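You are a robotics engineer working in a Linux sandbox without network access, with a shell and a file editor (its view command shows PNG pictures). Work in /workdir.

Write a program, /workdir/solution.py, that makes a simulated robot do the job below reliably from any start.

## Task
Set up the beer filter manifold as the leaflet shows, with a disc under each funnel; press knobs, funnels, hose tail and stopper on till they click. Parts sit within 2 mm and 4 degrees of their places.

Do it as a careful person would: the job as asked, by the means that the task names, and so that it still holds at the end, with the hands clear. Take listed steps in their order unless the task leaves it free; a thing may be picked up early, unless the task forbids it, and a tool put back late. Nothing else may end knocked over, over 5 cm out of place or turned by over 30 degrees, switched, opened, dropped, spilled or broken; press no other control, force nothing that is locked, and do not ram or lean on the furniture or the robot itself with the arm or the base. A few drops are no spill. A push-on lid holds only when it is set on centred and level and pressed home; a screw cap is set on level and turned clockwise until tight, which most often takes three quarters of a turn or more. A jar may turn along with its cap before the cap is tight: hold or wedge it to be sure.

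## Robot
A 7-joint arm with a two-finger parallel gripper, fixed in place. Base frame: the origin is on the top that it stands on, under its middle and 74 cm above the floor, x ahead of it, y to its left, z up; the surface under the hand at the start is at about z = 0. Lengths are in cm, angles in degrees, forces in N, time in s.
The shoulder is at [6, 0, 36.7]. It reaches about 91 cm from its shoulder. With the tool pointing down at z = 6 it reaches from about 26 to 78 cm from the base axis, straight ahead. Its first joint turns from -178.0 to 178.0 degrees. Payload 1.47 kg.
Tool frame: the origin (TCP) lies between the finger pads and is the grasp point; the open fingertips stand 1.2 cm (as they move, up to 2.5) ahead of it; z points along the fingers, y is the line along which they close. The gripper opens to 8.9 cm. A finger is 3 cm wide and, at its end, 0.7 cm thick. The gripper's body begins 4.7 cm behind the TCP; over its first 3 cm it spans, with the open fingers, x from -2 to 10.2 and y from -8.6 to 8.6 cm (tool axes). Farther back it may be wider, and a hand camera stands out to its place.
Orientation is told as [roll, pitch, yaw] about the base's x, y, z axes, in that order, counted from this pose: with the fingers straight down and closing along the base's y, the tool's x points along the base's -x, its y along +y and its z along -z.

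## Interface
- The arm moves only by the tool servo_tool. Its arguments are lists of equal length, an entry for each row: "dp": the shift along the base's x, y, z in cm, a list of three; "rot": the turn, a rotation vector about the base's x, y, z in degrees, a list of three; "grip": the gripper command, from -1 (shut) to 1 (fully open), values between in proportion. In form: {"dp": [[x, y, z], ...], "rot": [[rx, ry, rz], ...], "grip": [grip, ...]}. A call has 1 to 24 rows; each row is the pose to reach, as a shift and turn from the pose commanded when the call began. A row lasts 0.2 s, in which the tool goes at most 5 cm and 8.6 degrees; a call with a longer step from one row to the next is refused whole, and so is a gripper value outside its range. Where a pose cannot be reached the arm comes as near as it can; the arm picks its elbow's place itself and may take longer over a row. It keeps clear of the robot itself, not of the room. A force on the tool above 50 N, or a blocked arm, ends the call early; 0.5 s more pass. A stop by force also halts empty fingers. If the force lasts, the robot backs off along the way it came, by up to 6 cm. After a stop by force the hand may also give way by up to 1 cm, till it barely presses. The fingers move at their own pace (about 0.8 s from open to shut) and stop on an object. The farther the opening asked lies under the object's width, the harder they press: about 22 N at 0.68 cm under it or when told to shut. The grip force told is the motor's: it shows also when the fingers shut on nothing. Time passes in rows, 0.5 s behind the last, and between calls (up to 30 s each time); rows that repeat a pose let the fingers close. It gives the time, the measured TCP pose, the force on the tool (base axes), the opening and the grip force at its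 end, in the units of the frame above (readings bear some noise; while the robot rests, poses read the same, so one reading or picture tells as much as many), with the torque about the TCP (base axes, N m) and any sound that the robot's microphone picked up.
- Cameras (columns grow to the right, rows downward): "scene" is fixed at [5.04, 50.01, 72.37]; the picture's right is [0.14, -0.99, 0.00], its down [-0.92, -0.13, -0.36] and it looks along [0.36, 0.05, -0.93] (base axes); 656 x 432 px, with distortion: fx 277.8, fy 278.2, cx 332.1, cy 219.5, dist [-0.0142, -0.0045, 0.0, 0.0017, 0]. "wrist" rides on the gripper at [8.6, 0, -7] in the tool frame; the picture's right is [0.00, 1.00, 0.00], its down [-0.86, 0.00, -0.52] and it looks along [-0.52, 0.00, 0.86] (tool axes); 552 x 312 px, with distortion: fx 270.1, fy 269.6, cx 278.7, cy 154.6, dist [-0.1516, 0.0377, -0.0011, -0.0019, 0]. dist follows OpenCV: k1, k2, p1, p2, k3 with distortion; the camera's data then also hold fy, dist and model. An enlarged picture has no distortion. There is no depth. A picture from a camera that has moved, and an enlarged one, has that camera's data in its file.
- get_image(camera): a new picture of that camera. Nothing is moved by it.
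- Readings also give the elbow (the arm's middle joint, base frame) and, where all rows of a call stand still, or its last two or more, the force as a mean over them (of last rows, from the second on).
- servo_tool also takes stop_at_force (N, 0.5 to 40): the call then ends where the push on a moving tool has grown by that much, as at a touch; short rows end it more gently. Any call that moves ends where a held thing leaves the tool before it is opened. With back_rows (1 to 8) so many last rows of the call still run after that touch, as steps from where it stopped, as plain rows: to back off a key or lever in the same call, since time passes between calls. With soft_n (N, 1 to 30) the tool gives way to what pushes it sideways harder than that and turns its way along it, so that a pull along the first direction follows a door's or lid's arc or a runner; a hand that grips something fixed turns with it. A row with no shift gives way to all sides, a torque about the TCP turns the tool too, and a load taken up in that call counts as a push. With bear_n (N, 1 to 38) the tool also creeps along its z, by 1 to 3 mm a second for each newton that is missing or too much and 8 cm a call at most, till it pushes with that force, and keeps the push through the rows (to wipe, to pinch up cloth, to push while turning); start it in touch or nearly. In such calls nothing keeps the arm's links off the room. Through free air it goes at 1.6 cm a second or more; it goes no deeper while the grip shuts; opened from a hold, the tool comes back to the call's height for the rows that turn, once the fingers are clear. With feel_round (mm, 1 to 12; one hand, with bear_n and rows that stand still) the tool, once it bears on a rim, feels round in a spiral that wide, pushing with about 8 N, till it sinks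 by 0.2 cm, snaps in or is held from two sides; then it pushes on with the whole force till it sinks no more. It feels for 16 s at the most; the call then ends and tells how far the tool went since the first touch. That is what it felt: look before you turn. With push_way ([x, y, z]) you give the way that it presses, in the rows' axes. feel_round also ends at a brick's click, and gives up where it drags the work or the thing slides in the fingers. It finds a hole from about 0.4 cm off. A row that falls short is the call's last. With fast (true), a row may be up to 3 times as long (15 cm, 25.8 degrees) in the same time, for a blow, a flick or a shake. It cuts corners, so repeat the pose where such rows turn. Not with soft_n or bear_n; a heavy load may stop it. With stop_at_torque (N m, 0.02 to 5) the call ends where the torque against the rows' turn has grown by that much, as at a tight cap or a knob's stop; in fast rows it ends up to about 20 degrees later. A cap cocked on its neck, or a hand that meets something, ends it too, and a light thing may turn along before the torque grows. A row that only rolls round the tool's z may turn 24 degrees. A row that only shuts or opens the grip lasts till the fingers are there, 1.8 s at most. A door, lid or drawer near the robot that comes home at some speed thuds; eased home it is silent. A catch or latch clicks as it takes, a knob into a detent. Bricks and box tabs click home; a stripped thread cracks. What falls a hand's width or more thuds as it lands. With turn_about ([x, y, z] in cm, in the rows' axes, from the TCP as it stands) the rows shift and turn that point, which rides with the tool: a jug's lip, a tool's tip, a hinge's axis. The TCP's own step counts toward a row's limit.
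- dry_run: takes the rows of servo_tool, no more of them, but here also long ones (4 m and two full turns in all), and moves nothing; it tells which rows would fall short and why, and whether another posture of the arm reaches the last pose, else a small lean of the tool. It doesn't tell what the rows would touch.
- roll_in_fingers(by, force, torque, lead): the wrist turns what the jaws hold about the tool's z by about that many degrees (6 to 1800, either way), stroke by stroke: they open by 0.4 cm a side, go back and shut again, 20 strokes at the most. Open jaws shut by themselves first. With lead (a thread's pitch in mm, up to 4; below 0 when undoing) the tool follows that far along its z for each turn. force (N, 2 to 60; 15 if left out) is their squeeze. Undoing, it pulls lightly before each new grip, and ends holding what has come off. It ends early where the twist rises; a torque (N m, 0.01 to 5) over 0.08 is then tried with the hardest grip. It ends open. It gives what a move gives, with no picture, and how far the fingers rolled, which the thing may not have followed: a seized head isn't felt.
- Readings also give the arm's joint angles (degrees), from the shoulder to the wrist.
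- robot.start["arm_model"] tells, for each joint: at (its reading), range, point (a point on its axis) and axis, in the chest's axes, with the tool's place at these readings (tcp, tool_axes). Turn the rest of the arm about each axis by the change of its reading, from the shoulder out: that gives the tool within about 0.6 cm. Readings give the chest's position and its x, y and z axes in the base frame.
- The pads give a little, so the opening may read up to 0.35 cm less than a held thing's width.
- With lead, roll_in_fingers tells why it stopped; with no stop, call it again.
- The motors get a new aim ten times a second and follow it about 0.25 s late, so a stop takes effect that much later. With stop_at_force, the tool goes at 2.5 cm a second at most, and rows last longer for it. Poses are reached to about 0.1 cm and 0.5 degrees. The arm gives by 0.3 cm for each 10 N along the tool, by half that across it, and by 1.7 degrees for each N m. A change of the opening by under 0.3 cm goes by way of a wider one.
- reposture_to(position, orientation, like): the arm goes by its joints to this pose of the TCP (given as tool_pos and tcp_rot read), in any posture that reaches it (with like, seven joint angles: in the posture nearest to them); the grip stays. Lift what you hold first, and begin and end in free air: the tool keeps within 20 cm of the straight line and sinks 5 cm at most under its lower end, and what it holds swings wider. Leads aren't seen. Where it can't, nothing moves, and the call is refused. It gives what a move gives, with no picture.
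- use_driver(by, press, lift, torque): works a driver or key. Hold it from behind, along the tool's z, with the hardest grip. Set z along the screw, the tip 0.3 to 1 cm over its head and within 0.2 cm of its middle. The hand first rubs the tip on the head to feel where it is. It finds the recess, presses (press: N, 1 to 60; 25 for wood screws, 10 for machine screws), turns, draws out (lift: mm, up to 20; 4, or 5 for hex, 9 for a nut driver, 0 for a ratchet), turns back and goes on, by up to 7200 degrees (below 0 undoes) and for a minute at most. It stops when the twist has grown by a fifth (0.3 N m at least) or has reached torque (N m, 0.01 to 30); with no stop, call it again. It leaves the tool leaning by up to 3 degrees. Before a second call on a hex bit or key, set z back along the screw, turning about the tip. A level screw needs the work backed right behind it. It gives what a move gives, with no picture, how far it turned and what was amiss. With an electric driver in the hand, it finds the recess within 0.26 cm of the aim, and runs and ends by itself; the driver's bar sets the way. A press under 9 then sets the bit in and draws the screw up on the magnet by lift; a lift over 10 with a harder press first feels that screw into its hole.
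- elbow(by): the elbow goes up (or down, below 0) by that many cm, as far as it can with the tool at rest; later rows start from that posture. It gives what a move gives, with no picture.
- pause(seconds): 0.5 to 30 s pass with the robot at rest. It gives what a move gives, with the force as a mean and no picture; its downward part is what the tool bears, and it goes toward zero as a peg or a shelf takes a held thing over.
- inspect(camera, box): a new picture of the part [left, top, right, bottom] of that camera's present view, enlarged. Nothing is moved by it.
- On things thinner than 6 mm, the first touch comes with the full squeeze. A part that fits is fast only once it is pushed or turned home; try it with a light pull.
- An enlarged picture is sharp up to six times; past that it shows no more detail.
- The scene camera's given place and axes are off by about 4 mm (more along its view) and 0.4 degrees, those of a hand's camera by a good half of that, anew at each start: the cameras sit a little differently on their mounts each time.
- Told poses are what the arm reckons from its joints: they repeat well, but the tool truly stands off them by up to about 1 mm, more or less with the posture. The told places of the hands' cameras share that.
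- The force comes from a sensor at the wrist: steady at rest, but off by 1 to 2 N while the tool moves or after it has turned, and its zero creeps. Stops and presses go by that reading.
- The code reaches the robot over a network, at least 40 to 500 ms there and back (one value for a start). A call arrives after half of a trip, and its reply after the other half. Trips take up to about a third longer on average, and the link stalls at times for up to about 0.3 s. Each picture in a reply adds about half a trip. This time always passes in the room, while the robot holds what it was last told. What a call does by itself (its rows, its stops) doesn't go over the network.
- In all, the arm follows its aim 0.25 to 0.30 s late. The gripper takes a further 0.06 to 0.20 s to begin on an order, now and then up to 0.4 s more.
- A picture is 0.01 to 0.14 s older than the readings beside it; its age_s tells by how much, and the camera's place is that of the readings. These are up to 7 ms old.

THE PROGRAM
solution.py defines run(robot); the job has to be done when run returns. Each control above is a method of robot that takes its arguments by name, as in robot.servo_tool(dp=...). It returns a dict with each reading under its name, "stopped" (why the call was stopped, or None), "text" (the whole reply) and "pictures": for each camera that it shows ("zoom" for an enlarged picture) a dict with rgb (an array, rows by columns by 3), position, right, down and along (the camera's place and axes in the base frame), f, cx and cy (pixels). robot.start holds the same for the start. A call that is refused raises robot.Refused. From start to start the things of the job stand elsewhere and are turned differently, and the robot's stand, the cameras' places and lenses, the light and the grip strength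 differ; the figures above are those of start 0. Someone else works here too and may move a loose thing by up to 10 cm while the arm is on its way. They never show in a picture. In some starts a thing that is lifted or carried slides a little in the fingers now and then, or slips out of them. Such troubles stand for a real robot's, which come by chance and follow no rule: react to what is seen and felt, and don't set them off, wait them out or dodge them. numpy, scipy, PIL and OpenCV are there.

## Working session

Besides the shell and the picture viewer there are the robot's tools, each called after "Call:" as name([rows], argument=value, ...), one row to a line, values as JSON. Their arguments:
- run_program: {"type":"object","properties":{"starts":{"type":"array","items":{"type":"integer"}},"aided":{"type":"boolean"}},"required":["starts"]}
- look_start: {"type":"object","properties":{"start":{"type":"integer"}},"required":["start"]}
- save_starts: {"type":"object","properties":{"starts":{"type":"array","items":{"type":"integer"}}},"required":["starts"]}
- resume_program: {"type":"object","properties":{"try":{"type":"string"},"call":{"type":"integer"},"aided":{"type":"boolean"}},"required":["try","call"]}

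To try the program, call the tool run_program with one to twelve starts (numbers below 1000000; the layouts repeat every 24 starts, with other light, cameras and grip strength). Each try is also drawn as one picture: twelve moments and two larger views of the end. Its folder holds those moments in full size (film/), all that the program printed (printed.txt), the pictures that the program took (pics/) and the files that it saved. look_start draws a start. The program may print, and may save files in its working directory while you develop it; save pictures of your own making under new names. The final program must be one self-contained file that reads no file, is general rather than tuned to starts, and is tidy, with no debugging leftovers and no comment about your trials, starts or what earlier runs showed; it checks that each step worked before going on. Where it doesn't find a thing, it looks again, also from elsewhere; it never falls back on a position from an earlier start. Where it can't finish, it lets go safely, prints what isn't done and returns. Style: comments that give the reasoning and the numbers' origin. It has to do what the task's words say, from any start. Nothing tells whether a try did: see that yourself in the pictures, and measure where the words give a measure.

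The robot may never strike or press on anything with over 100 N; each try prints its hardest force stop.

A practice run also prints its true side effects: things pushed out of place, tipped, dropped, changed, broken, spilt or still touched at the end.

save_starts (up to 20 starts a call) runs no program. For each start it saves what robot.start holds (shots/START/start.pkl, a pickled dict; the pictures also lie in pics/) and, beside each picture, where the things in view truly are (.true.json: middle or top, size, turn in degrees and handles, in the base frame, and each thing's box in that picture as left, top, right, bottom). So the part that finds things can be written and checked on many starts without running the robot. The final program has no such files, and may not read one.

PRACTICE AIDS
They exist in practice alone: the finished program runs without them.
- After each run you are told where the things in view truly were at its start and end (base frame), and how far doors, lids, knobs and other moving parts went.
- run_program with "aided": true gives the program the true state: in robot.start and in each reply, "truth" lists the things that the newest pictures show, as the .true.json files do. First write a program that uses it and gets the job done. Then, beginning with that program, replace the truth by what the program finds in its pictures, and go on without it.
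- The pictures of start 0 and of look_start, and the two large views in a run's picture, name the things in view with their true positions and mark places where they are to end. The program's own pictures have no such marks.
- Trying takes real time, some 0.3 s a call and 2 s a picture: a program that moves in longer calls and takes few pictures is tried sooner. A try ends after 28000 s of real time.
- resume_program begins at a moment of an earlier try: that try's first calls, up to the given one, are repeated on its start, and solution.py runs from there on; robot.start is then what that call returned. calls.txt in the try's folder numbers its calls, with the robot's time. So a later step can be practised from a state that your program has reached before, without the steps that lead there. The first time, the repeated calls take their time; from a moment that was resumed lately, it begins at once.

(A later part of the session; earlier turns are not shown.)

```bash
cd /workdir && wc -l src/*.py && cat src/a_geom.py src/b_view.py
```

```text
   174 src/a_geom.py
   173 src/b_view.py
   186 src/c_parts.py
   327 src/d_see.py
   255 src/e_arm.py
   262 src/f_plan.py
   218 src/g_bench.py
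   421 src/h_job.py
  2016 total
import contextlib
import itertools
import re

import cv2
import numpy as np
from scipy.sparse.csgraph import dijkstra
from scipy.spatial.distance import cdist
from scipy.spatial.transform import Rotation

UP = np.array([0.0, 0.0, 1.0])
SHOULDER = np.array([6.0, 0.0, 0.0])  # the foot of the first joint's axis


def unit(v):
    v = np.asarray(v, float)
    return v / np.maximum(np.linalg.norm(v, axis=-1, keepdims=True), 1e-12)


def turn(vector):
    """The matrix of a rotation vector in degrees."""
    return Rotation.from_rotvec(np.asarray(vector, float), degrees=True).as_matrix()


def turn_vector(matrix):
    return Rotation.from_matrix(matrix).as_rotvec(degrees=True)


def swing(a, b):
    """The rotation vector of the shortest turn from direction a to direction b."""
    normal = np.cross(a, b)
    if np.linalg.norm(normal) < 1e-9:
        normal = across(a)
    return unit(normal) * angle(a, b)


def angle(a, b):
    return np.degrees(np.arctan2(np.linalg.norm(np.cross(a, b)), np.dot(a, b)))


def across(axis):
    """Some unit vector at right angles to the axis."""
    return unit(np.cross(axis, np.eye(3)[np.argmin(np.abs(axis))]))


def wrap(degrees):
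    return (degrees + 180.0) % 360.0 - 180.0


def bearing(v):
    return np.degrees(np.arctan2(v[1], v[0]))


def level(degrees):
    """The level unit vector with that bearing."""
    return np.array([np.cos(np.radians(degrees)), np.sin(np.radians(degrees)), 0.0])


def apart(a, b):
    """The distance between two points as seen from above."""
    return np.hypot(a[0] - b[0], a[1] - b[1])


class Pose:
    """A rigid motion: the place and the axes (columns) of one frame in another."""

    def __init__(self, place=(0.0, 0.0, 0.0), axes=np.eye(3)):
        self.place, self.axes = np.array(place, float), np.array(axes, float)

    def __matmul__(self, other):
        return Pose(self.apply(other.place), self.axes @ other.axes)

    def inverse(self):
        return Pose(-self.place @ self.axes, self.axes.T)

    def apply(self, points):
        return np.asarray(points, float) @ self.axes.T + self.place

    def local(self, points):
        return (np.asarray(points, float) - self.place) @ self.axes

    def shifted(self, shift):
        return Pose(self.place + shift, self.axes)

    def turned(self, vector, about):
        matrix = turn(vector)
        return Pose(about + matrix @ (self.place - about), matrix @ self.axes)

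    @property
    def axis(self):
        return self.axes[:, 2]


class Shape:
    """A solid of revolution, given by its half section: (radius, height) corners, counterclockwise.

    Unseen are the corners that make no edge in a picture. Inner is the weight of an edge with the solid on
    both of its sides, which may not show at all.
    """

    CELL = 0.02

    def __init__(self, section, unseen=(), inner=0.25):
        self.section, self.inner = np.array(section, float), inner
        self.radius, self.height = self.section.max(0)
        self.bottom = self.section[:, 1].min()
        self.middle = np.array([0.0, 0.0, (self.bottom + self.height) / 2])
        self.bound = np.hypot(self.radius, (self.height - self.bottom) / 2)
        self.rims = [i for i, (r, _) in enumerate(self.section) if r > 0 and i not in unseen]
        cells = (self.section - [0, self.bottom]) / self.CELL + [0, 1]
        size = np.ceil(cells.max(0)).astype(int) + 3
        solid = np.zeros(size[::-1], np.uint8)
        cv2.fillPoly(solid, [np.round(cells * 16).astype(np.int32)], 1, shift=4)
        # Worn down by two cells, so that a point on the surface does not hide itself.
        self.solid = cv2.erode(solid, np.ones((5, 5), np.uint8)).astype(bool)
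        self.known = {}

    def hides(self, points, eye):
        """Which of the points (own frame) does the solid hide from the eye?"""
        ways = unit(eye - points)
        nearest = np.einsum("ij,ij->i", self.middle - points, ways)
        close = np.linalg.norm(points + nearest[:, None] * ways - self.middle, axis=1) < self.bound
        steps = np.maximum(nearest[close, None] + np.arange(-self.bound, self.bound, 0.06), 0)
        samples = points[close, None] + steps[..., None] * ways[close, None]
        rows = np.clip((samples[..., 2] - self.bottom) / self.CELL + 1.5, 0, len(self.solid) - 1)
        columns = np.minimum(np.hypot(samples[..., 0], samples[..., 1]) / self.CELL + 0.5, self.solid.shape[1] - 1)
        hidden = np.zeros(len(points), bool)
        hidden[close] = self.solid[rows.astype(int), columns.astype(int)].any(1)
        return hidden

    def edges(self, eye, spacing):
        """Points, tangents and weights (own frame) of the rims and side outlines that show from the eye."""
        sight = eye - self.middle
        # As the solid is round, eyes at about the same slant and distance share one result, turned about the axis.
        key = round(angle(sight, UP) / 1.5), round(10 * np.log(np.linalg.norm(sight))), round(4 * np.log(spacing))
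            slant = np.radians(1.5 * key[0])
            self.known[key] = self.trace(self.middle + np.exp(key[1] / 10) * np.array([np.sin(slant), 0, np.cos(slant)]), np.exp(key[2] / 4))
        points, tangents, weights = self.known[key]
        axes = turn(UP * bearing(sight))
        return points @ axes.T, tangents @ axes.T, weights

    def trace(self, eye, spacing):
        points, tangents = [], []
        for r, z in self.section[self.rims]:
            # Spread evenly as the eye sees the rim, not as it is.
            phi = np.linspace(0, 2 * np.pi, 361)
            ring, along = np.c_[r * np.cos(phi), r * np.sin(phi), z + 0 * phi], np.c_[-np.sin(phi), np.cos(phi), 0 * phi]
            length = np.cumsum(np.linalg.norm(np.cross(along, unit(eye - ring)), axis=1)) * r * phi[1]
            chosen = np.searchsorted(length, np.arange(spacing / 2, length[-1], spacing))
            points.append(ring[chosen])
            tangents.append(along[chosen])
        for (r0, z0), (r1, z1) in zip(self.section, self.section[1:]):
            if z1 - z0 < 0.2 or r0 == 0:
                continue
            # A cone's outline lies where its normal is at right angles to the line of sight.
            cosine = (r0 + (r1 - r0) / (z1 - z0) * (eye[2] - z0)) / max(eye[0], 1e-6)
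            if abs(cosine) < 1:
                for phi in np.arccos(cosine) * np.array([-1, 1]):
                    ends = np.array([[r * np.cos(phi), r * np.sin(phi), z] for r, z in ((r0, z0), (r1, z1))])
                    count = int(np.linalg.norm(np.cross(ends[1] - ends[0], unit(eye - ends[0]))) / spacing) + 1
                    points.append(ends[0] + np.outer((np.arange(count) + 0.5) / count, ends[1] - ends[0]))
                    tangents.append(np.tile(unit(ends[1] - ends[0]), (count, 1)))
        points, tangents = np.vstack(points), np.vstack(tangents)
        seen = ~self.hides(points, eye)
        points, tangents = points[seen], tangents[seen]
        ways = unit(points - eye)
        aside = 0.15 * unit(np.cross(tangents, ways))
        behind = points + 2 * self.bound * ways
        inner = self.hides(behind + aside, eye) & self.hides(behind - aside, eye)
        # Rims that fall on one line share its weight, or any straight edge would pass for all of them.
        gaps = cdist(ways, ways) * np.linalg.norm(eye - self.middle) / spacing
        crowd = np.exp(-0.5 * (gaps / 0.6) ** 2).sum(1) / 1.5  # 1 for a point of a lone line
        return points, tangents, np.where(inner, self.inner, 1.0) / np.maximum(crowd, 1)
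# Hue, its spread, and the least and most saturation, read from pictures balanced on the table.
COLOURS = {"green": (128, 30, 0.25, 1), "red": (2, 14, 0.4, 1), "blue": (217, 20, 0.35, 1), "amber": (33, 12, 0.22, 0.7),
           "ivory": (40, 30, 0.07, 0.22), "shaded ivory": (40, 30, 0.07, 0.22),
           "pale": (50, 50, 0.035, 0.11), "steel": (0, 180, 0, 0.1), "black": (0, 180, 0, 0.3)}


class Rig:
    """What is learnt about the robot: how the hand's camera sits against its told place, its colour cast, and the joints' zeros."""

    def __init__(self):
        self.error, self.cast, self.zeros = Pose(), np.ones(3, np.float32), np.zeros(7)


class View:
    """An enlarged (and so undistorted) picture, with its edge field, its camera's told pose and the joints' points and axes."""

    def __init__(self, picture, told, rig, screens=(), hinges=()):
        self.picture, self.told, self.rig, self.screens, self.hinges, self.tints = picture, told, rig, list(screens), hinges, {}
        self.f, self.centre, rgb = picture["f"], np.array([picture["cx"], picture["cy"]]), np.ascontiguousarray(picture["rgb"])
        # A picture is pure black where it reaches beyond what the camera sees.
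        self.valid = cv2.dilate(255 * (rgb.max(2) > 0).astype(np.uint8), np.ones((3, 3), np.uint8))
        self.valid = cv2.erode(self.valid, np.ones((11, 11), np.uint8), borderValue=0)
        self.rgb = cv2.GaussianBlur(rgb.astype(np.float32), (0, 0), 0.9)
        self.slopes = [cv2.Sobel(self.rgb, cv2.CV_32F, *order, scale=1 / 8) for order in ((1, 0), (0, 1))]
        # Most of a picture is bare table, so the lower slopes measure the grain.
        self.grain = max(np.percentile(np.append(np.linalg.norm(self.slopes[0], axis=2)[self.valid > 0], 0), 35), 0.25)
        self.field = edge_field(*self.slopes, self.grain) * (self.valid > 0)[..., None]

    @property
    def camera(self):
        return self.told @ self.rig.error

    def reduced(self, point, scale):
        """The same view with no more than about that many pixels to the centimetre at the point."""
        factor = max(scale / self.scale(point), 0.08)
        if factor > 0.7:
            return self
        cx, cy = (self.centre + 0.5) * factor - 0.5
        rgb = cv2.resize(self.picture["rgb"], None, fx=factor, fy=factor, interpolation=cv2.INTER_AREA)
        return View(dict(self.picture, rgb=rgb, f=self.f * factor, cx=cx, cy=cy), self.told, self.rig, self.screens)

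    def tint(self, colour):
        """1 where the picture has that colour, else 0. The table counts as neutral grey."""
        if colour not in self.tints:
            rgb = cv2.GaussianBlur(self.rgb, (0, 0), 0.8) / self.rig.cast
            hue, saturation, value = cv2.split(cv2.cvtColor(rgb, cv2.COLOR_RGB2HSV))
            middle, spread, least, most = COLOURS[colour]
            fits = (np.abs(wrap(hue - middle)) <= spread) & (saturation >= least) & (saturation <= most)
            if colour in ("black", "ivory", "pale"):
                small = cv2.resize(np.clip(value, 0, 255).astype(np.uint8), None, fx=1 / 8, fy=1 / 8, interpolation=cv2.INTER_AREA)
                around = cv2.resize(cv2.medianBlur(small, 19), value.shape[::-1])
                fits &= value < 0.75 * around if colour == "black" else value > 1.15 * around
            self.tints[colour] = (fits & (self.valid > 0)).astype(np.float32)
        return self.tints[colour]

    def pixels(self, points):
        seen = self.camera.local(points)
        return seen[..., :2] / np.maximum(seen[..., 2:], 0.1) * self.f + self.centre

    def rays(self, pixels):
        flat = (np.asarray(pixels, float) - self.centre) / self.f
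        return np.concatenate([flat, np.ones_like(flat[..., :1])], -1) @ self.camera.axes.T

    def at_height(self, pixels, z):
        rays = self.rays(pixels)
        return self.camera.place + rays * (z - self.camera.place[2]) / np.minimum(rays[..., 2:], -1e-3)

    def scale(self, point):
        """Pixels to the centimetre at that point."""
        return self.f / max(self.camera.local(point)[2], 1.0)

    def shows(self, points):
        return sample(self.valid, self.pixels(points)) > 200

    def sees(self, points, screens=()):
        seen = self.shows(points)
        seen[seen] = ~is_screened(points[seen], self.camera.place, [*self.screens, *screens])
        return seen

    def margin(self, point):
        """How far (pixels) the point lies inside the picture's border."""
        pixel = self.pixels(point)
        return min(*pixel, *(self.valid.shape[::-1] - pixel))


def is_screened(points, eye, screens):
    """Which of the points does one of the screens ((shape, pose) pairs) hide from the eye?"""
    hidden = np.zeros(len(points), bool)
    for shape, pose in screens:
        if not hidden.all():
            hidden[~hidden] = shape.hides(pose.local(points[~hidden]), pose.local(eye))
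    return hidden


def sample(image, pixels):
    """The image's values at fractional pixels; 0 outside it."""
    pixels = np.asarray(pixels, np.float32)
    if pixels.size == 0:
        return np.zeros(pixels.shape[:-1] + image.shape[2:], image.dtype)
    grid = pixels if pixels.ndim == 3 else pixels.reshape(-1, 1, 2)
    return cv2.remap(image, np.ascontiguousarray(grid), None, cv2.INTER_LINEAR).reshape(pixels.shape[:-1] + image.shape[2:])


def edge_field(dx, dy, grain):
    """Edge directions as doubled angles (so their sign drops out): length 1 for a sharp edge, 0 for grain and shading."""
    xx, yy, xy = (dx * dx).sum(2), (dy * dy).sum(2), (dx * dy).sum(2)
    # Shading keeps its slope when it is blurred; an edge loses most of it.
    kept = (dx * cv2.GaussianBlur(dx, (0, 0), 3.5) + dy * cv2.GaussianBlur(dy, (0, 0), 3.5)).sum(2) / (xx + yy + 1e-6)
    return np.dstack([xx - yy, 2 * xy]) * (np.clip(3.5 * (1 - kept), 0, 1) / (xx + yy + (3 * grain) ** 2))[..., None]


class Outline:
    """The edges that a view should show of the pieces ((shape, pose) pairs), as a point every few pixels."""

    def __init__(self, view, pieces, screens=(), spacing=4.0):
        eye, found = view.camera.place, []
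        for shape, pose in pieces:
            points, tangents, weights = np.zeros((0, 3)), np.zeros((0, 3)), np.zeros(0)
            if view.margin(pose.apply(shape.middle)) > -1.5 * shape.bound * view.scale(pose.place):
                points, tangents, weights = shape.edges(pose.local(eye), spacing / view.scale(pose.place))
            points, tangents = pose.apply(points), tangents @ pose.axes.T
            seen = view.sees(points, [other for other in [*pieces, *screens] if other[1] is not pose])
            found.append((points[seen], tangents[seen], weights[seen]))
        self.points, tangents, self.weights = (np.concatenate(column) for column in zip(*found))
        self.view, self.pixels = view, view.pixels(self.points)
        across_x, across_y = unit(view.pixels(self.points + 0.01 * tangents) - self.pixels).T[::-1] * [[-1], [1]]
        self.normals = np.c_[across_x, across_y]
        self.doubled = np.c_[across_x ** 2 - across_y ** 2, 2 * across_x * across_y]

    def support(self):
        """The weighted sum of how well the picture's edges follow it: 1 a point if perfectly, 0 by chance."""
        return float((sample(self.view.field, self.pixels) * self.doubled).sum(1) @ self.weights)


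class EdgeSearch:
    """The picture's edges within reach (pixels) of each point of an outline, measured along its normal."""

    def __init__(self, outline, reach):
        view, normals, seen = outline.view, outline.normals, outline.view.camera.local(outline.points)
        steps = np.arange(-reach, reach + 0.1, 0.5)
        grid = outline.pixels[:, None] + steps[:, None] * normals[:, None]
        dx, dy = (sample(slope, grid) for slope in view.slopes)
        slope = np.linalg.norm(dx * normals[:, None, :1] + dy * normals[:, None, 1:], axis=2)
        before, here, after = slope[:, :-2], slope[:, 1:-1], slope[:, 2:]
        self.offsets = steps[1:-1] + 0.25 * np.clip((after - before) / np.maximum(2 * here - before - after, 1e-6), -2, 2)
        strength = np.maximum((sample(view.field, grid[:, 1:-1]) * outline.doubled[:, None]).sum(2), 0)
        self.strength = strength ** 2 * ((here > before) & (here >= after))
        # How many pixels each point moves along its normal for a shift of 1 cm in the room.
        rates = np.c_[normals, -(normals * seen[:, :2]).sum(1) / seen[:, 2]] * view.f / seen[:, 2:]
        self.rates, self.points, self.weights = rates @ view.camera.axes.T, outline.points, outline.weights

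    def motion(self, about, axes=np.eye(3)):
        """The same for shifts along the axes (cm) and turns round them (degrees), as six columns."""
        return np.c_[self.rates @ axes, np.radians(np.cross(self.points - about, self.rates) @ axes)]


def settle(searches, rates, spreads, blurs, so_far=0.0):
    """The change of the unknowns that lays the outlines on the picture's edges.

    Each point is drawn to the edges near it, with a range (blurs, pixels) that shrinks step by step,
    so that it ends on one edge or lets go. Spreads are the unknowns' expected sizes.
    """
    offsets, strength, trust = (np.concatenate([getattr(s, name) for s in searches]) for name in ("offsets", "strength", "weights"))
    change, stiffness = np.zeros(rates.shape[1]), 4 / np.asarray(spreads, float) ** 2
    for blur in np.repeat(blurs, 3):
        pull = strength * np.exp(-0.5 * ((offsets - (rates @ change)[:, None]) / blur) ** 2)
        total = pull.sum(1)
        aims, weights = (pull * offsets).sum(1) / (total + 1e-9), np.sqrt(trust) * total / (total + 0.2) / blur ** 2
        change = np.linalg.solve((rates.T * weights) @ rates + np.diag(stiffness),
                                 rates.T @ (weights * aims) - stiffness * so_far)
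    return change
```

```bash
cd /workdir && cat src/h_job.py
```

```text
PUSH = 9.0  # N: most clicks take less, and the pads begin to slip at 13
PRESS = 15.0  # N: for a stiff click, once the part is in its seat
DRAG = 35.0  # N: the manifold slides at 13 to 17, so twice that means that it has met something
STIFFNESS = 22.0  # N for each cm that the tool is sent on after it has touched
PATIENCE = 24  # steps in a row that may bring no part onto the manifold


class Job:
    """Takes the parts to the manifold one by one, in the leaflet's order, and checks each."""

    def __init__(self, robot):
        self.arm = Arm(robot)
        self.planner = Planner(self.arm)
        self.bench = Bench(self.arm, self.planner)
        # What needs a fresh look after a setback: spots on the table, stations, or everything.
        self.stale, self.unsure, self.lost, self.searches = [], [], True, 0

    def next_kind(self):
        return next((kind for kind in KINDS if any(station.wants() is kind for station in self.bench.stations)), None)

    def work(self):
        self.arm.line(Pose([*self.arm.tool.place[:2], 42], self.arm.tool.axes), 4)
        most, idle = 0, 0
        while self.next_kind():
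            if idle == PATIENCE:
                raise Setback(f"a {self.next_kind().name} could not be put on")
            try:
                self.step(self.next_kind())
            except Setback as setback:
                print(f"Looking again, as {setback}.")
                if isinstance(setback, Dropped):
                    self.stale.append(self.arm.tool.place)
                    self.arm.shift(5 * UP, 1.0)
            done = sum(station.filled for station in self.bench.stations)
            most, idle, self.searches = (done, 0, 0) if done > most else (most, idle + 1, self.searches)

    def step(self, kind):
        """Clear up what the last step left in doubt, or else move the next part."""
        if self.arm.load:
            self.set_down(self.arm.load.kind.resting(self.bench.clear_ground(self.arm.tool.place), 0))
        elif self.lost:
            self.bench.survey()
            self.stale, self.lost = [], False
        elif self.unsure:
            self.examine(self.unsure.pop())
        else:
            self.move(self.find(kind))
            back = self.bench.home.place - self.bench.manifold.place
            if np.linalg.norm(back) > 3 and self.bench.can_shift(back):
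                self.shove(back)
        if self.next_kind() is None:
            self.review()

    def move(self, thing):
        trip = self.plan(thing)
        # The seat is measured with the hand still empty, unless the part itself is in the way.
        is_sighted = trip.station and apart(thing.middle, trip.goal.place) > 4
        if is_sighted:
            self.sight(trip)
        self.approach(trip)
        self.take(trip)
        if trip.station:
            self.put_on(trip, is_sighted)
        else:
            self.set_down(trip.goal)

    def find(self, kind):
        """The next part of the kind. Toppled ones go first, as they need most room on the manifold."""
        bench = self.bench
        while self.stale:
            bench.look_round(self.stale.pop())
        things = [thing for thing in bench.loose if thing.kind is kind]
        if not things:
            # In turn: on the whole table, under things, and on the manifold itself.
            self.searches += 1
            if self.searches % 3 == 1:
                self.lost = True
            elif self.searches % 3 == 2:
                bench.look_under()
            else:
                self.unsure = [station for station in bench.stations if station.wants() is kind]
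            raise Setback(f"no {kind.name} showed")
        return max(things, key=lambda thing: (thing.score > SURE, thing.tilt > 4, -apart(thing.middle, bench.manifold.place)))

    def plan(self, thing):
        """A trip to a seat or else, if the part is hemmed in or the wrong way up, to clear ground."""
        bench, kind = self.bench, thing.kind
        stations = sorted((station for station in bench.stations if station.wants() is kind),
                          key=lambda station: apart(station.seat(bench.manifold).place, thing.middle) > 3)
        # The fingertips that hold a disc land on the head's rim, and it sinks the rest of the way between them.
        shorts, slides = [1.7] if kind is DISC else [0, kind.entry / 2], (0, 3.5, -3.5) if kind.lowest(thing.pose) < 0.4 else [0]
        for slide, short, station in itertools.product(slides, shorts, stations):
            goal = station.seat(bench.manifold).shifted(short * UP)
            trip = self.planner.trip(thing, goal, station.blocks(bench.manifold), bench.blocks(thing, station), slide)
            if trip:
                trip.station = station
                return trip
        trip = self.hop(thing, slides, bench.blocks(thing))
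        if trip:
            return trip
        if self.make_room(thing, slides):
            raise Setback(f"the manifold had to be drawn away from the {kind.name}")
        self.doubt(thing)
        raise Setback(f"there is no way to grasp the {kind.name}")

    def doubt(self, thing):
        """Have the part looked for afresh, with less trust in the way it was last seen."""
        self.bench.loose.remove(thing)
        self.bench.doubted.append(thing)
        self.stale.append(thing.middle)
        # One look-alike after another means that the part itself is somewhere else.
        self.lost |= sum(other.score < SURE for other in self.bench.doubted[-2:]) == 2

    def hop(self, thing, slides, blocks):
        """A trip to clear ground that leaves the part as near upright as may be, or None."""
        spot = self.bench.clear_ground(thing.middle, thing)
        for slide, tilt, swerve in itertools.product(slides, thing.kind.tilts, (0, 70, -70)):
            goal = thing.kind.resting(spot, tilt, bearing(SHOULDER - spot) + swerve)
            is_worth = tilt < thing.tilt + 15 and (tilt % 180 or not swerve) and not thing.is_like(Thing(thing.kind, goal, 1.0), 5)
            trip = is_worth and self.planner.trip(thing, goal, [], blocks, slide)
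            if trip:
                return trip
        return None

    def make_room(self, thing, slides):
        """Draw the manifold as little as lets the hand get at the part. False if that is no help."""
        bench, others = self.bench, self.bench.surroundings(thing)
        trip = self.hop(thing, slides, others)
        for far, way in itertools.product((4, 8, 12, 16) if trip else [], range(0, 360, 45)):
            shift = far * bench.manifold.axes @ level(way)
            # A part of the shift has to be enough, as the pipe may slip between the pads.
            blocks = others + bench.manifold_blocks(bench.manifold.shifted(0.8 * shift))
            stances = (self.planner.stance(thing.pose, trip.grasp, blocks, True, slide) for slide in slides)
            if bench.can_shift(shift) and any(stances) and self.shove(shift):
                return True
        return False

    def shove(self, shift):
        """Take the manifold by the pipe, beside the middle socket, and draw it over the table. False if it can't be held."""
        arm, bench = self.arm, self.bench
        balls, along = working_hand(2 * PIPE), bearing(bench.manifold.axes[:, 0])
        # The fingertips reach 1.2 cm below the pipe's axis.
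        tools = [touching(bench.manifold.apply([x, 0, 2.5]), 0, 2 * PIPE) for x in (-4.75, 4.75)]
        tools = [hand(tool.place, along + back, lean) for tool, back, lean in itertools.product(tools, (0, 180), (0, 15, -15))]
        tools = [tool for tool, gap in zip(tools, room(tools, balls, bench.manifold_blocks(bench.manifold)[1:])) if gap > 0]
        ways = [[tool.shifted(shift * share) for share in (1, 0.5, 0)] + [backed(tool, 10)] for tool in tools]
        stance = self.planner.best(ways, balls, bench.surroundings(), 0.2)
        if stance is None:
            return False
        arm.open_to(2 * PIPE + ROOM)
        bench.go(stance.arrival, stance.joints)
        if arm.line(stance.tool.shifted(-shift), 0.4, stop_at_force=TOUCH):
            arm.open_to(0)
            start = arm.tool.place
            arm.shift(shift, 0.3, stop_at_force=DRAG)
            arm.line(Pose(arm.tool.place, arm.aim.axes))  # the arm lags under the load, and would spring on when it lets go
            bench.manifold = bench.manifold.shifted((arm.tool.place - start) * [1, 1, 0])
        else:
            self.planner.failed.append(stance.arrival)
        self.let_go(2 * PIPE)
        bench.views_of(bench.manifold.place + 6 * UP, 14, 28, [along + 90])
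        bench.realign(np.zeros(3))
        return True

    def approach(self, trip):
        """Bring the open fingers round the part, looking at it twice on the way."""
        self.arm.open_to(trip.grasp.width + ROOM)
        self.bench.go(trip.pick.arrival, trip.pick.joints)
        try:
            for distance in (4.0, 0.0):
                self.close_in(trip, distance)
        except Setback:
            self.planner.failed.append(trip.pick.tool)
            self.arm.shift(trip.pick.slide, 1.0)
            self.arm.line(trip.pick.arrival, 1.0)
            raise
        self.arm.trim(trip.pick.tool)

    def close_in(self, trip, distance):
        """Correct the trip by a close look, and go on till the hand is that far from the grasp."""
        arm, bench, thing = self.arm, self.bench, trip.thing
        seen = bench.close_look(thing)
        if seen is None:
            self.doubt(thing)
            raise Setback(f"the {thing.kind.name} is not where it was")
        bench.loose[bench.loose.index(thing)] = seen
        if not seen.is_like(thing, 0.8):
            raise Setback(f"the {thing.kind.name} lies otherwise than it seemed")
        tool = trip.pick.tool.turned(swing(thing.pose.axis, seen.pose.axis), thing.middle).shifted(seen.middle - thing.middle)
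        trip.thing, trip.pick.tool = seen, tool
        corners = [arm.aim, backed(tool.shifted(trip.pick.slide), distance)] + [tool] * (distance == 0)
        if not arm.can_reach(tool) or not arm.rows(through(corners, 0.4), stop_at_force=TOUCH):
            self.stale.append(thing.middle)
            raise Setback(f"the hand did not get to the {thing.kind.name}")

    def take(self, trip):
        self.arm.open_to(0)
        if abs(self.arm.gap - trip.grasp.width) > 0.4:
            self.planner.failed.append(trip.pick.tool)
            self.doubt(trip.thing)
            self.let_go(max(self.arm.gap, trip.grasp.width), trip.pick.slide)
            raise Setback(f"the fingers did not close on the {trip.thing.kind.name}")
        self.bench.loose.remove(trip.thing)
        self.arm.load = trip.grasp
        # Straight up, as it may stand in a rack.
        out = self.arm.aim.shifted(trip.pick.slide)
        self.arm.rows(through([self.arm.aim, out, out.shifted(6 * UP)], 0.5))

    def let_go(self, width, slide=0.0):
        self.arm.load = None
        self.arm.open_to(width + ROOM)
        out = self.arm.aim.shifted(slide)
        self.arm.rows(through([self.arm.aim, out, backed(out, 7)], 1.0))

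    def measure_load(self):
        """Learn from a picture how the part sits in the fingers."""
        arm, kind, pose = self.arm, self.arm.load.kind, self.arm.held()
        view = arm.close_view(kind.middle(pose), kind.shape.bound + 0.8).reduced(pose.place, 40)
        axes, sight = arm.tool.axes, view.camera.axes
        # Between flat pads it can only slide along them and turn about the line on which they close.
        # The pads hide how wide a disc is, and so how far off; it is taken to slide along the fingers.
        spreads, plane, depths = ((FIXED, 0.1, 0.5), axes.T[1:], [0]) if kind is DISC else ((0.5, 0.1, 0.5), sight.T[:2], [0, 0.7])

        def fitted(guess):
            return fit([view], [(kind.shape, Pose())], guess, spreads, (1, 10, 1), 0.3, kind.shape.middle, axes=axes)

        fits = [fitted(pose)]
        if fits[0][1] < SURE + 0.15:
            coarse = view.reduced(pose.place, 14)
            guesses = [scan(coarse, kind, pose.turned(tilt * axes[:, 1], kind.middle(pose)).shifted(far * sight[:, 2]), 1.5, plane=plane)
                       for tilt in range(-24, 25, 8) for far in depths]
            fits += [fitted(guess.pose) for guess in sorted(guesses, key=lambda guess: -guess.score)[:4]]
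        best, score = max(fits, key=lambda pair: pair[1])
        if score > LIKELY:
            arm.load.tool = best.inverse() @ arm.tool

    def tool_for(self, goal):
        """The tool's pose, turned as little as may be, that puts the held part at the goal."""
        part = self.arm.held()
        return self.arm.tool.turned(swing(part.axis, goal.axis), part.place).shifted(goal.place - part.place)

    def set_down(self, goal):
        """Lower the held part onto the table till it touches."""
        arm, bench, grasp = self.arm, self.bench, self.arm.load
        self.measure_load()
        stances = (self.planner.stance(goal.shifted(up * UP), grasp, bench.blocks()) for up in (0, 0.5, 1.5))
        stance = next(filter(None, stances), None)
        if stance is None:
            raise Setback(f"there is no way to set the {grasp.kind.name} down")
        bench.go(stance.arrival, stance.joints)
        if arm.line(stance.tool.shifted(1.5 * UP), 0.4, stop_at_force=TOUCH):
            arm.shift(-3.5 * UP, 0.15, stop_at_force=TOUCH)
        bench.loose.append(Thing(grasp.kind, arm.held().shifted(-UP * grasp.kind.lowest(arm.held())), 1.0))
        self.let_go(grasp.width)

    def put_on(self, trip, is_sighted):
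        arm, bench, station, kind = self.arm, self.bench, trip.station, trip.thing.kind
        self.unsure.append(station)
        for attempt in range(3):
            if attempt or not is_sighted:
                self.sight(trip)
            seat = station.seat(bench.manifold)
            bench.go(trip.place.arrival.shifted((seat.place - trip.goal.place) * [1, 1, 0]), trip.place.joints)
            if is_sighted and not attempt and not bench.is_unmoved(station):
                continue
            self.measure_load()
            if self.insert(seat):
                self.let_go(trip.grasp.width)
                if kind is DISC:
                    self.square_up(station)
                view = arm.close_view(kind.middle(seat), kind.shape.bound + 0.8)
                if not self.accept(station, bench.on_station(station, station.filled, [view])[1]):
                    raise Setback(f"the {kind.name} is not home")
                return
            arm.shift(UP * (seat.place[2] + kind.entry + HOVER - arm.held().place[2]), 0.5)
        self.planner.failed.append(trip.place.tool)
        raise Setback(f"the {kind.name} did not go into its seat")

    def sight(self, trip):
        """Measure where the seat is, with the hand turned as it will be there, so that the arm's errors cancel."""
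        bench, tool = self.bench, trip.place.tool
        heading, lean = bearing(outward(tool)), max(np.degrees(np.arctan2(tool.axis @ outward(tool), -tool.axis[2])), -15)
        rim = trip.station.seat(bench.manifold).place + trip.thing.kind.entry * UP
        distance = np.linalg.norm(self.arm.camera(tool).place - trip.goal.place) + HOVER
        for swerve in (0, 90):
            view = bench.views_of(rim, 3.2, distance, [heading + swerve], lean)[0]
            bench.realign(trip.station.spot)
            if bench.locate(trip.station, view) and bench.is_ready(trip.station, view):
                return
        self.lost, self.unsure = True, [*self.unsure, trip.station]
        raise Setback(f"the {trip.station.name} is not as it was left")

    def insert(self, seat):
        """Lower the held part into its seat and push it home. False if it stays on the rim."""
        arm, kind = self.arm, self.arm.load.kind
        # What meets the seat first is the part's foot or, round a disc, the fingertips.
        lead = max(arm.held().place[2] - arm.lowest(), 0) if kind is DISC else 0
        gate = self.tool_for(seat.shifted(UP * (kind.entry + lead + 0.35)))
        if not arm.can_reach(self.tool_for(seat)) or not arm.line(gate, 0.4, stop_at_force=TOUCH):
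            return False
        arm.trim(gate)
        arm.sounds.clear()

        def push(force):
            arm.shift(UP * (seat.place[2] - force / STIFFNESS - 0.15 - arm.held().place[2]), 0.15, stop_at_force=force)
            if kind is DISC:
                return arm.held().place[2] < seat.place[2] + 0.22 or arm.lowest() < seat.place[2] + kind.entry + 0.15
            return arm.has_clicked() or arm.held().place[2] < seat.place[2] + max(kind.entry - 0.45, 0.25)

        force = TOUCH if kind is DISC else PUSH
        if not push(force):
            # The chamfers catch only about 0.12 cm, which is no more than the arm's own error at times.
            arm.feel_round(min(force, 7.0))
            if not push(force):
                return False
        if kind.clicks and not arm.has_clicked():
            push(PRESS)
        return True

    def accept(self, station, is_seated):
        """Count the station's next part as on if it is seated and, where it must, has clicked."""
        is_home = is_seated and (self.arm.has_clicked() or not station.wants().clicks)
        if is_home:
            station.filled += 1
            self.unsure = [other for other in self.unsure if other is not station]
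            self.arm.sounds.clear()
        return is_home

    def examine(self, station):
        """Find out what a setback has left on the station, and put it right."""
        bench, kind, layer = self.bench, station.wants(), station.filled
        seen, is_seated = bench.inspect(station, layer)
        seat = station.seat(bench.manifold)
        bench.loose = [thing for thing in bench.loose if not thing.is_like(seen, 1.5)]
        if seen.score < LIKELY:
            self.stale.append(seat.place)
            if layer and not bench.inspect(station, layer - 1)[1]:
                station.filled -= 1
                self.unsure.append(station)
            return
        if self.accept(station, is_seated):
            return
        if kind is DISC:  # too little of it stands over the rim for the pads to take it again
            self.unsure.append(station)
            self.square_up(station)
            return
        if apart(seen.pose.place, seat.place) < 0.4:
            self.unsure.append(station)
            self.press(station)
            seen, is_seated = bench.inspect(self.unsure.pop(), layer)
        if not self.accept(station, is_seated):
            bench.loose.append(seen)
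            self.move(seen)

    def square_up(self, station):
        """Nudge a disc into its recess from four sides, as it may have come to rest with one edge on the rim."""
        arm, point = self.arm, station.seat(self.bench.manifold).place + UP * (DISC.entry + 0.17)
        wide, snug = 7.6, 4.4
        balls, blocks, leans = np.vstack([hand_balls(wide), hand_balls(snug)]), self.bench.blocks(station), LEANS[:7]

        def astride(heading):
            tools = [touching(point, lean, snug).turned(UP * (heading + back), point) for back in (0, 180) for lean in leans]
            return self.planner.best([[tool, tool.shifted(3 * UP)] for tool in tools], balls, blocks, 0.0, -np.abs(leans * 2) / 10)

        pairs = [list(filter(None, map(astride, (heading, heading + 90)))) for heading in range(0, 90, 10)]
        for stance in max(pairs, key=lambda pair: (len(pair), sum(stance.worth for stance in pair))):
            arm.open_to(wide)
            self.bench.go(stance.arrival, stance.joints)
            for gap in (6.0, snug):
                # The fingertips swing forward as they close.
                if not arm.line(stance.tool.shifted(stance.tool.axis * (fingertip(snug) - fingertip(gap))), 0.4, stop_at_force=TOUCH):
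                    break
                arm.open_to(gap)
            else:
                # Each pad in turn goes as far as would put the disc against the recess's other wall.
                for side in (1, -1):
                    arm.trim(stance.tool.shifted(side * (snug / 2 - 1.92) * stance.tool.axes[:, 1]))
            self.let_go(arm.gap)

    def press(self, station):
        """Press on the part's top with the fingertips; on a funnel, with one on either side of its rim."""
        arm, kind = self.arm, station.wants()
        gap, force = 4.6 if kind is FUNNEL else 0.4, PRESS if kind.clicks else TOUCH
        stances = (self.planner.stance(station.seat(self.bench.manifold), Grasp(kind, touching(UP * kind.shape.height, lean, gap), gap),
                                       self.bench.blocks(station)) for lean in LEANS[:7])
        stance = next(filter(None, stances), None)
        if stance:
            arm.open_to(gap)
            self.bench.go(stance.arrival, stance.joints)
            arm.line(stance.tool.shifted(-0.3 * UP), 0.1, stop_at_force=TOUCH)
            arm.shift(-UP * (force / STIFFNESS + 0.4), 0.06, stop_at_force=force)
            arm.shift(5 * UP, 1.0)

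    def review(self):
        """Look once more at the lids, the only parts that are still loose."""
        for station in [station for station in self.bench.stations if station.takes[-1][0] is LID]:
            if not self.bench.inspect(station, station.filled - 1)[1]:
                station.filled -= 1
                self.unsure.append(station)

    def finish(self):
        """Put down whatever is held, and leave the hand open and well above the work."""
        with contextlib.suppress(Setback):
            if self.arm.load:
                self.step(self.arm.load.kind)
        with contextlib.suppress(Setback):
            self.arm.shift(8 * UP, 1.0, stop_at_force=TOUCH)
            if not self.arm.load:
                self.arm.open_to(WIDEST)


def run(robot):
    job = Job(robot)
    try:
        job.work()
    except Setback as setback:
        print(f"Stopped, as {setback}.")
    job.finish()
    for station in job.bench.stations:
        for kind, _ in station.takes[station.filled:]:
            print(f"Not done: the {kind.name} on the {station.name}.")
```

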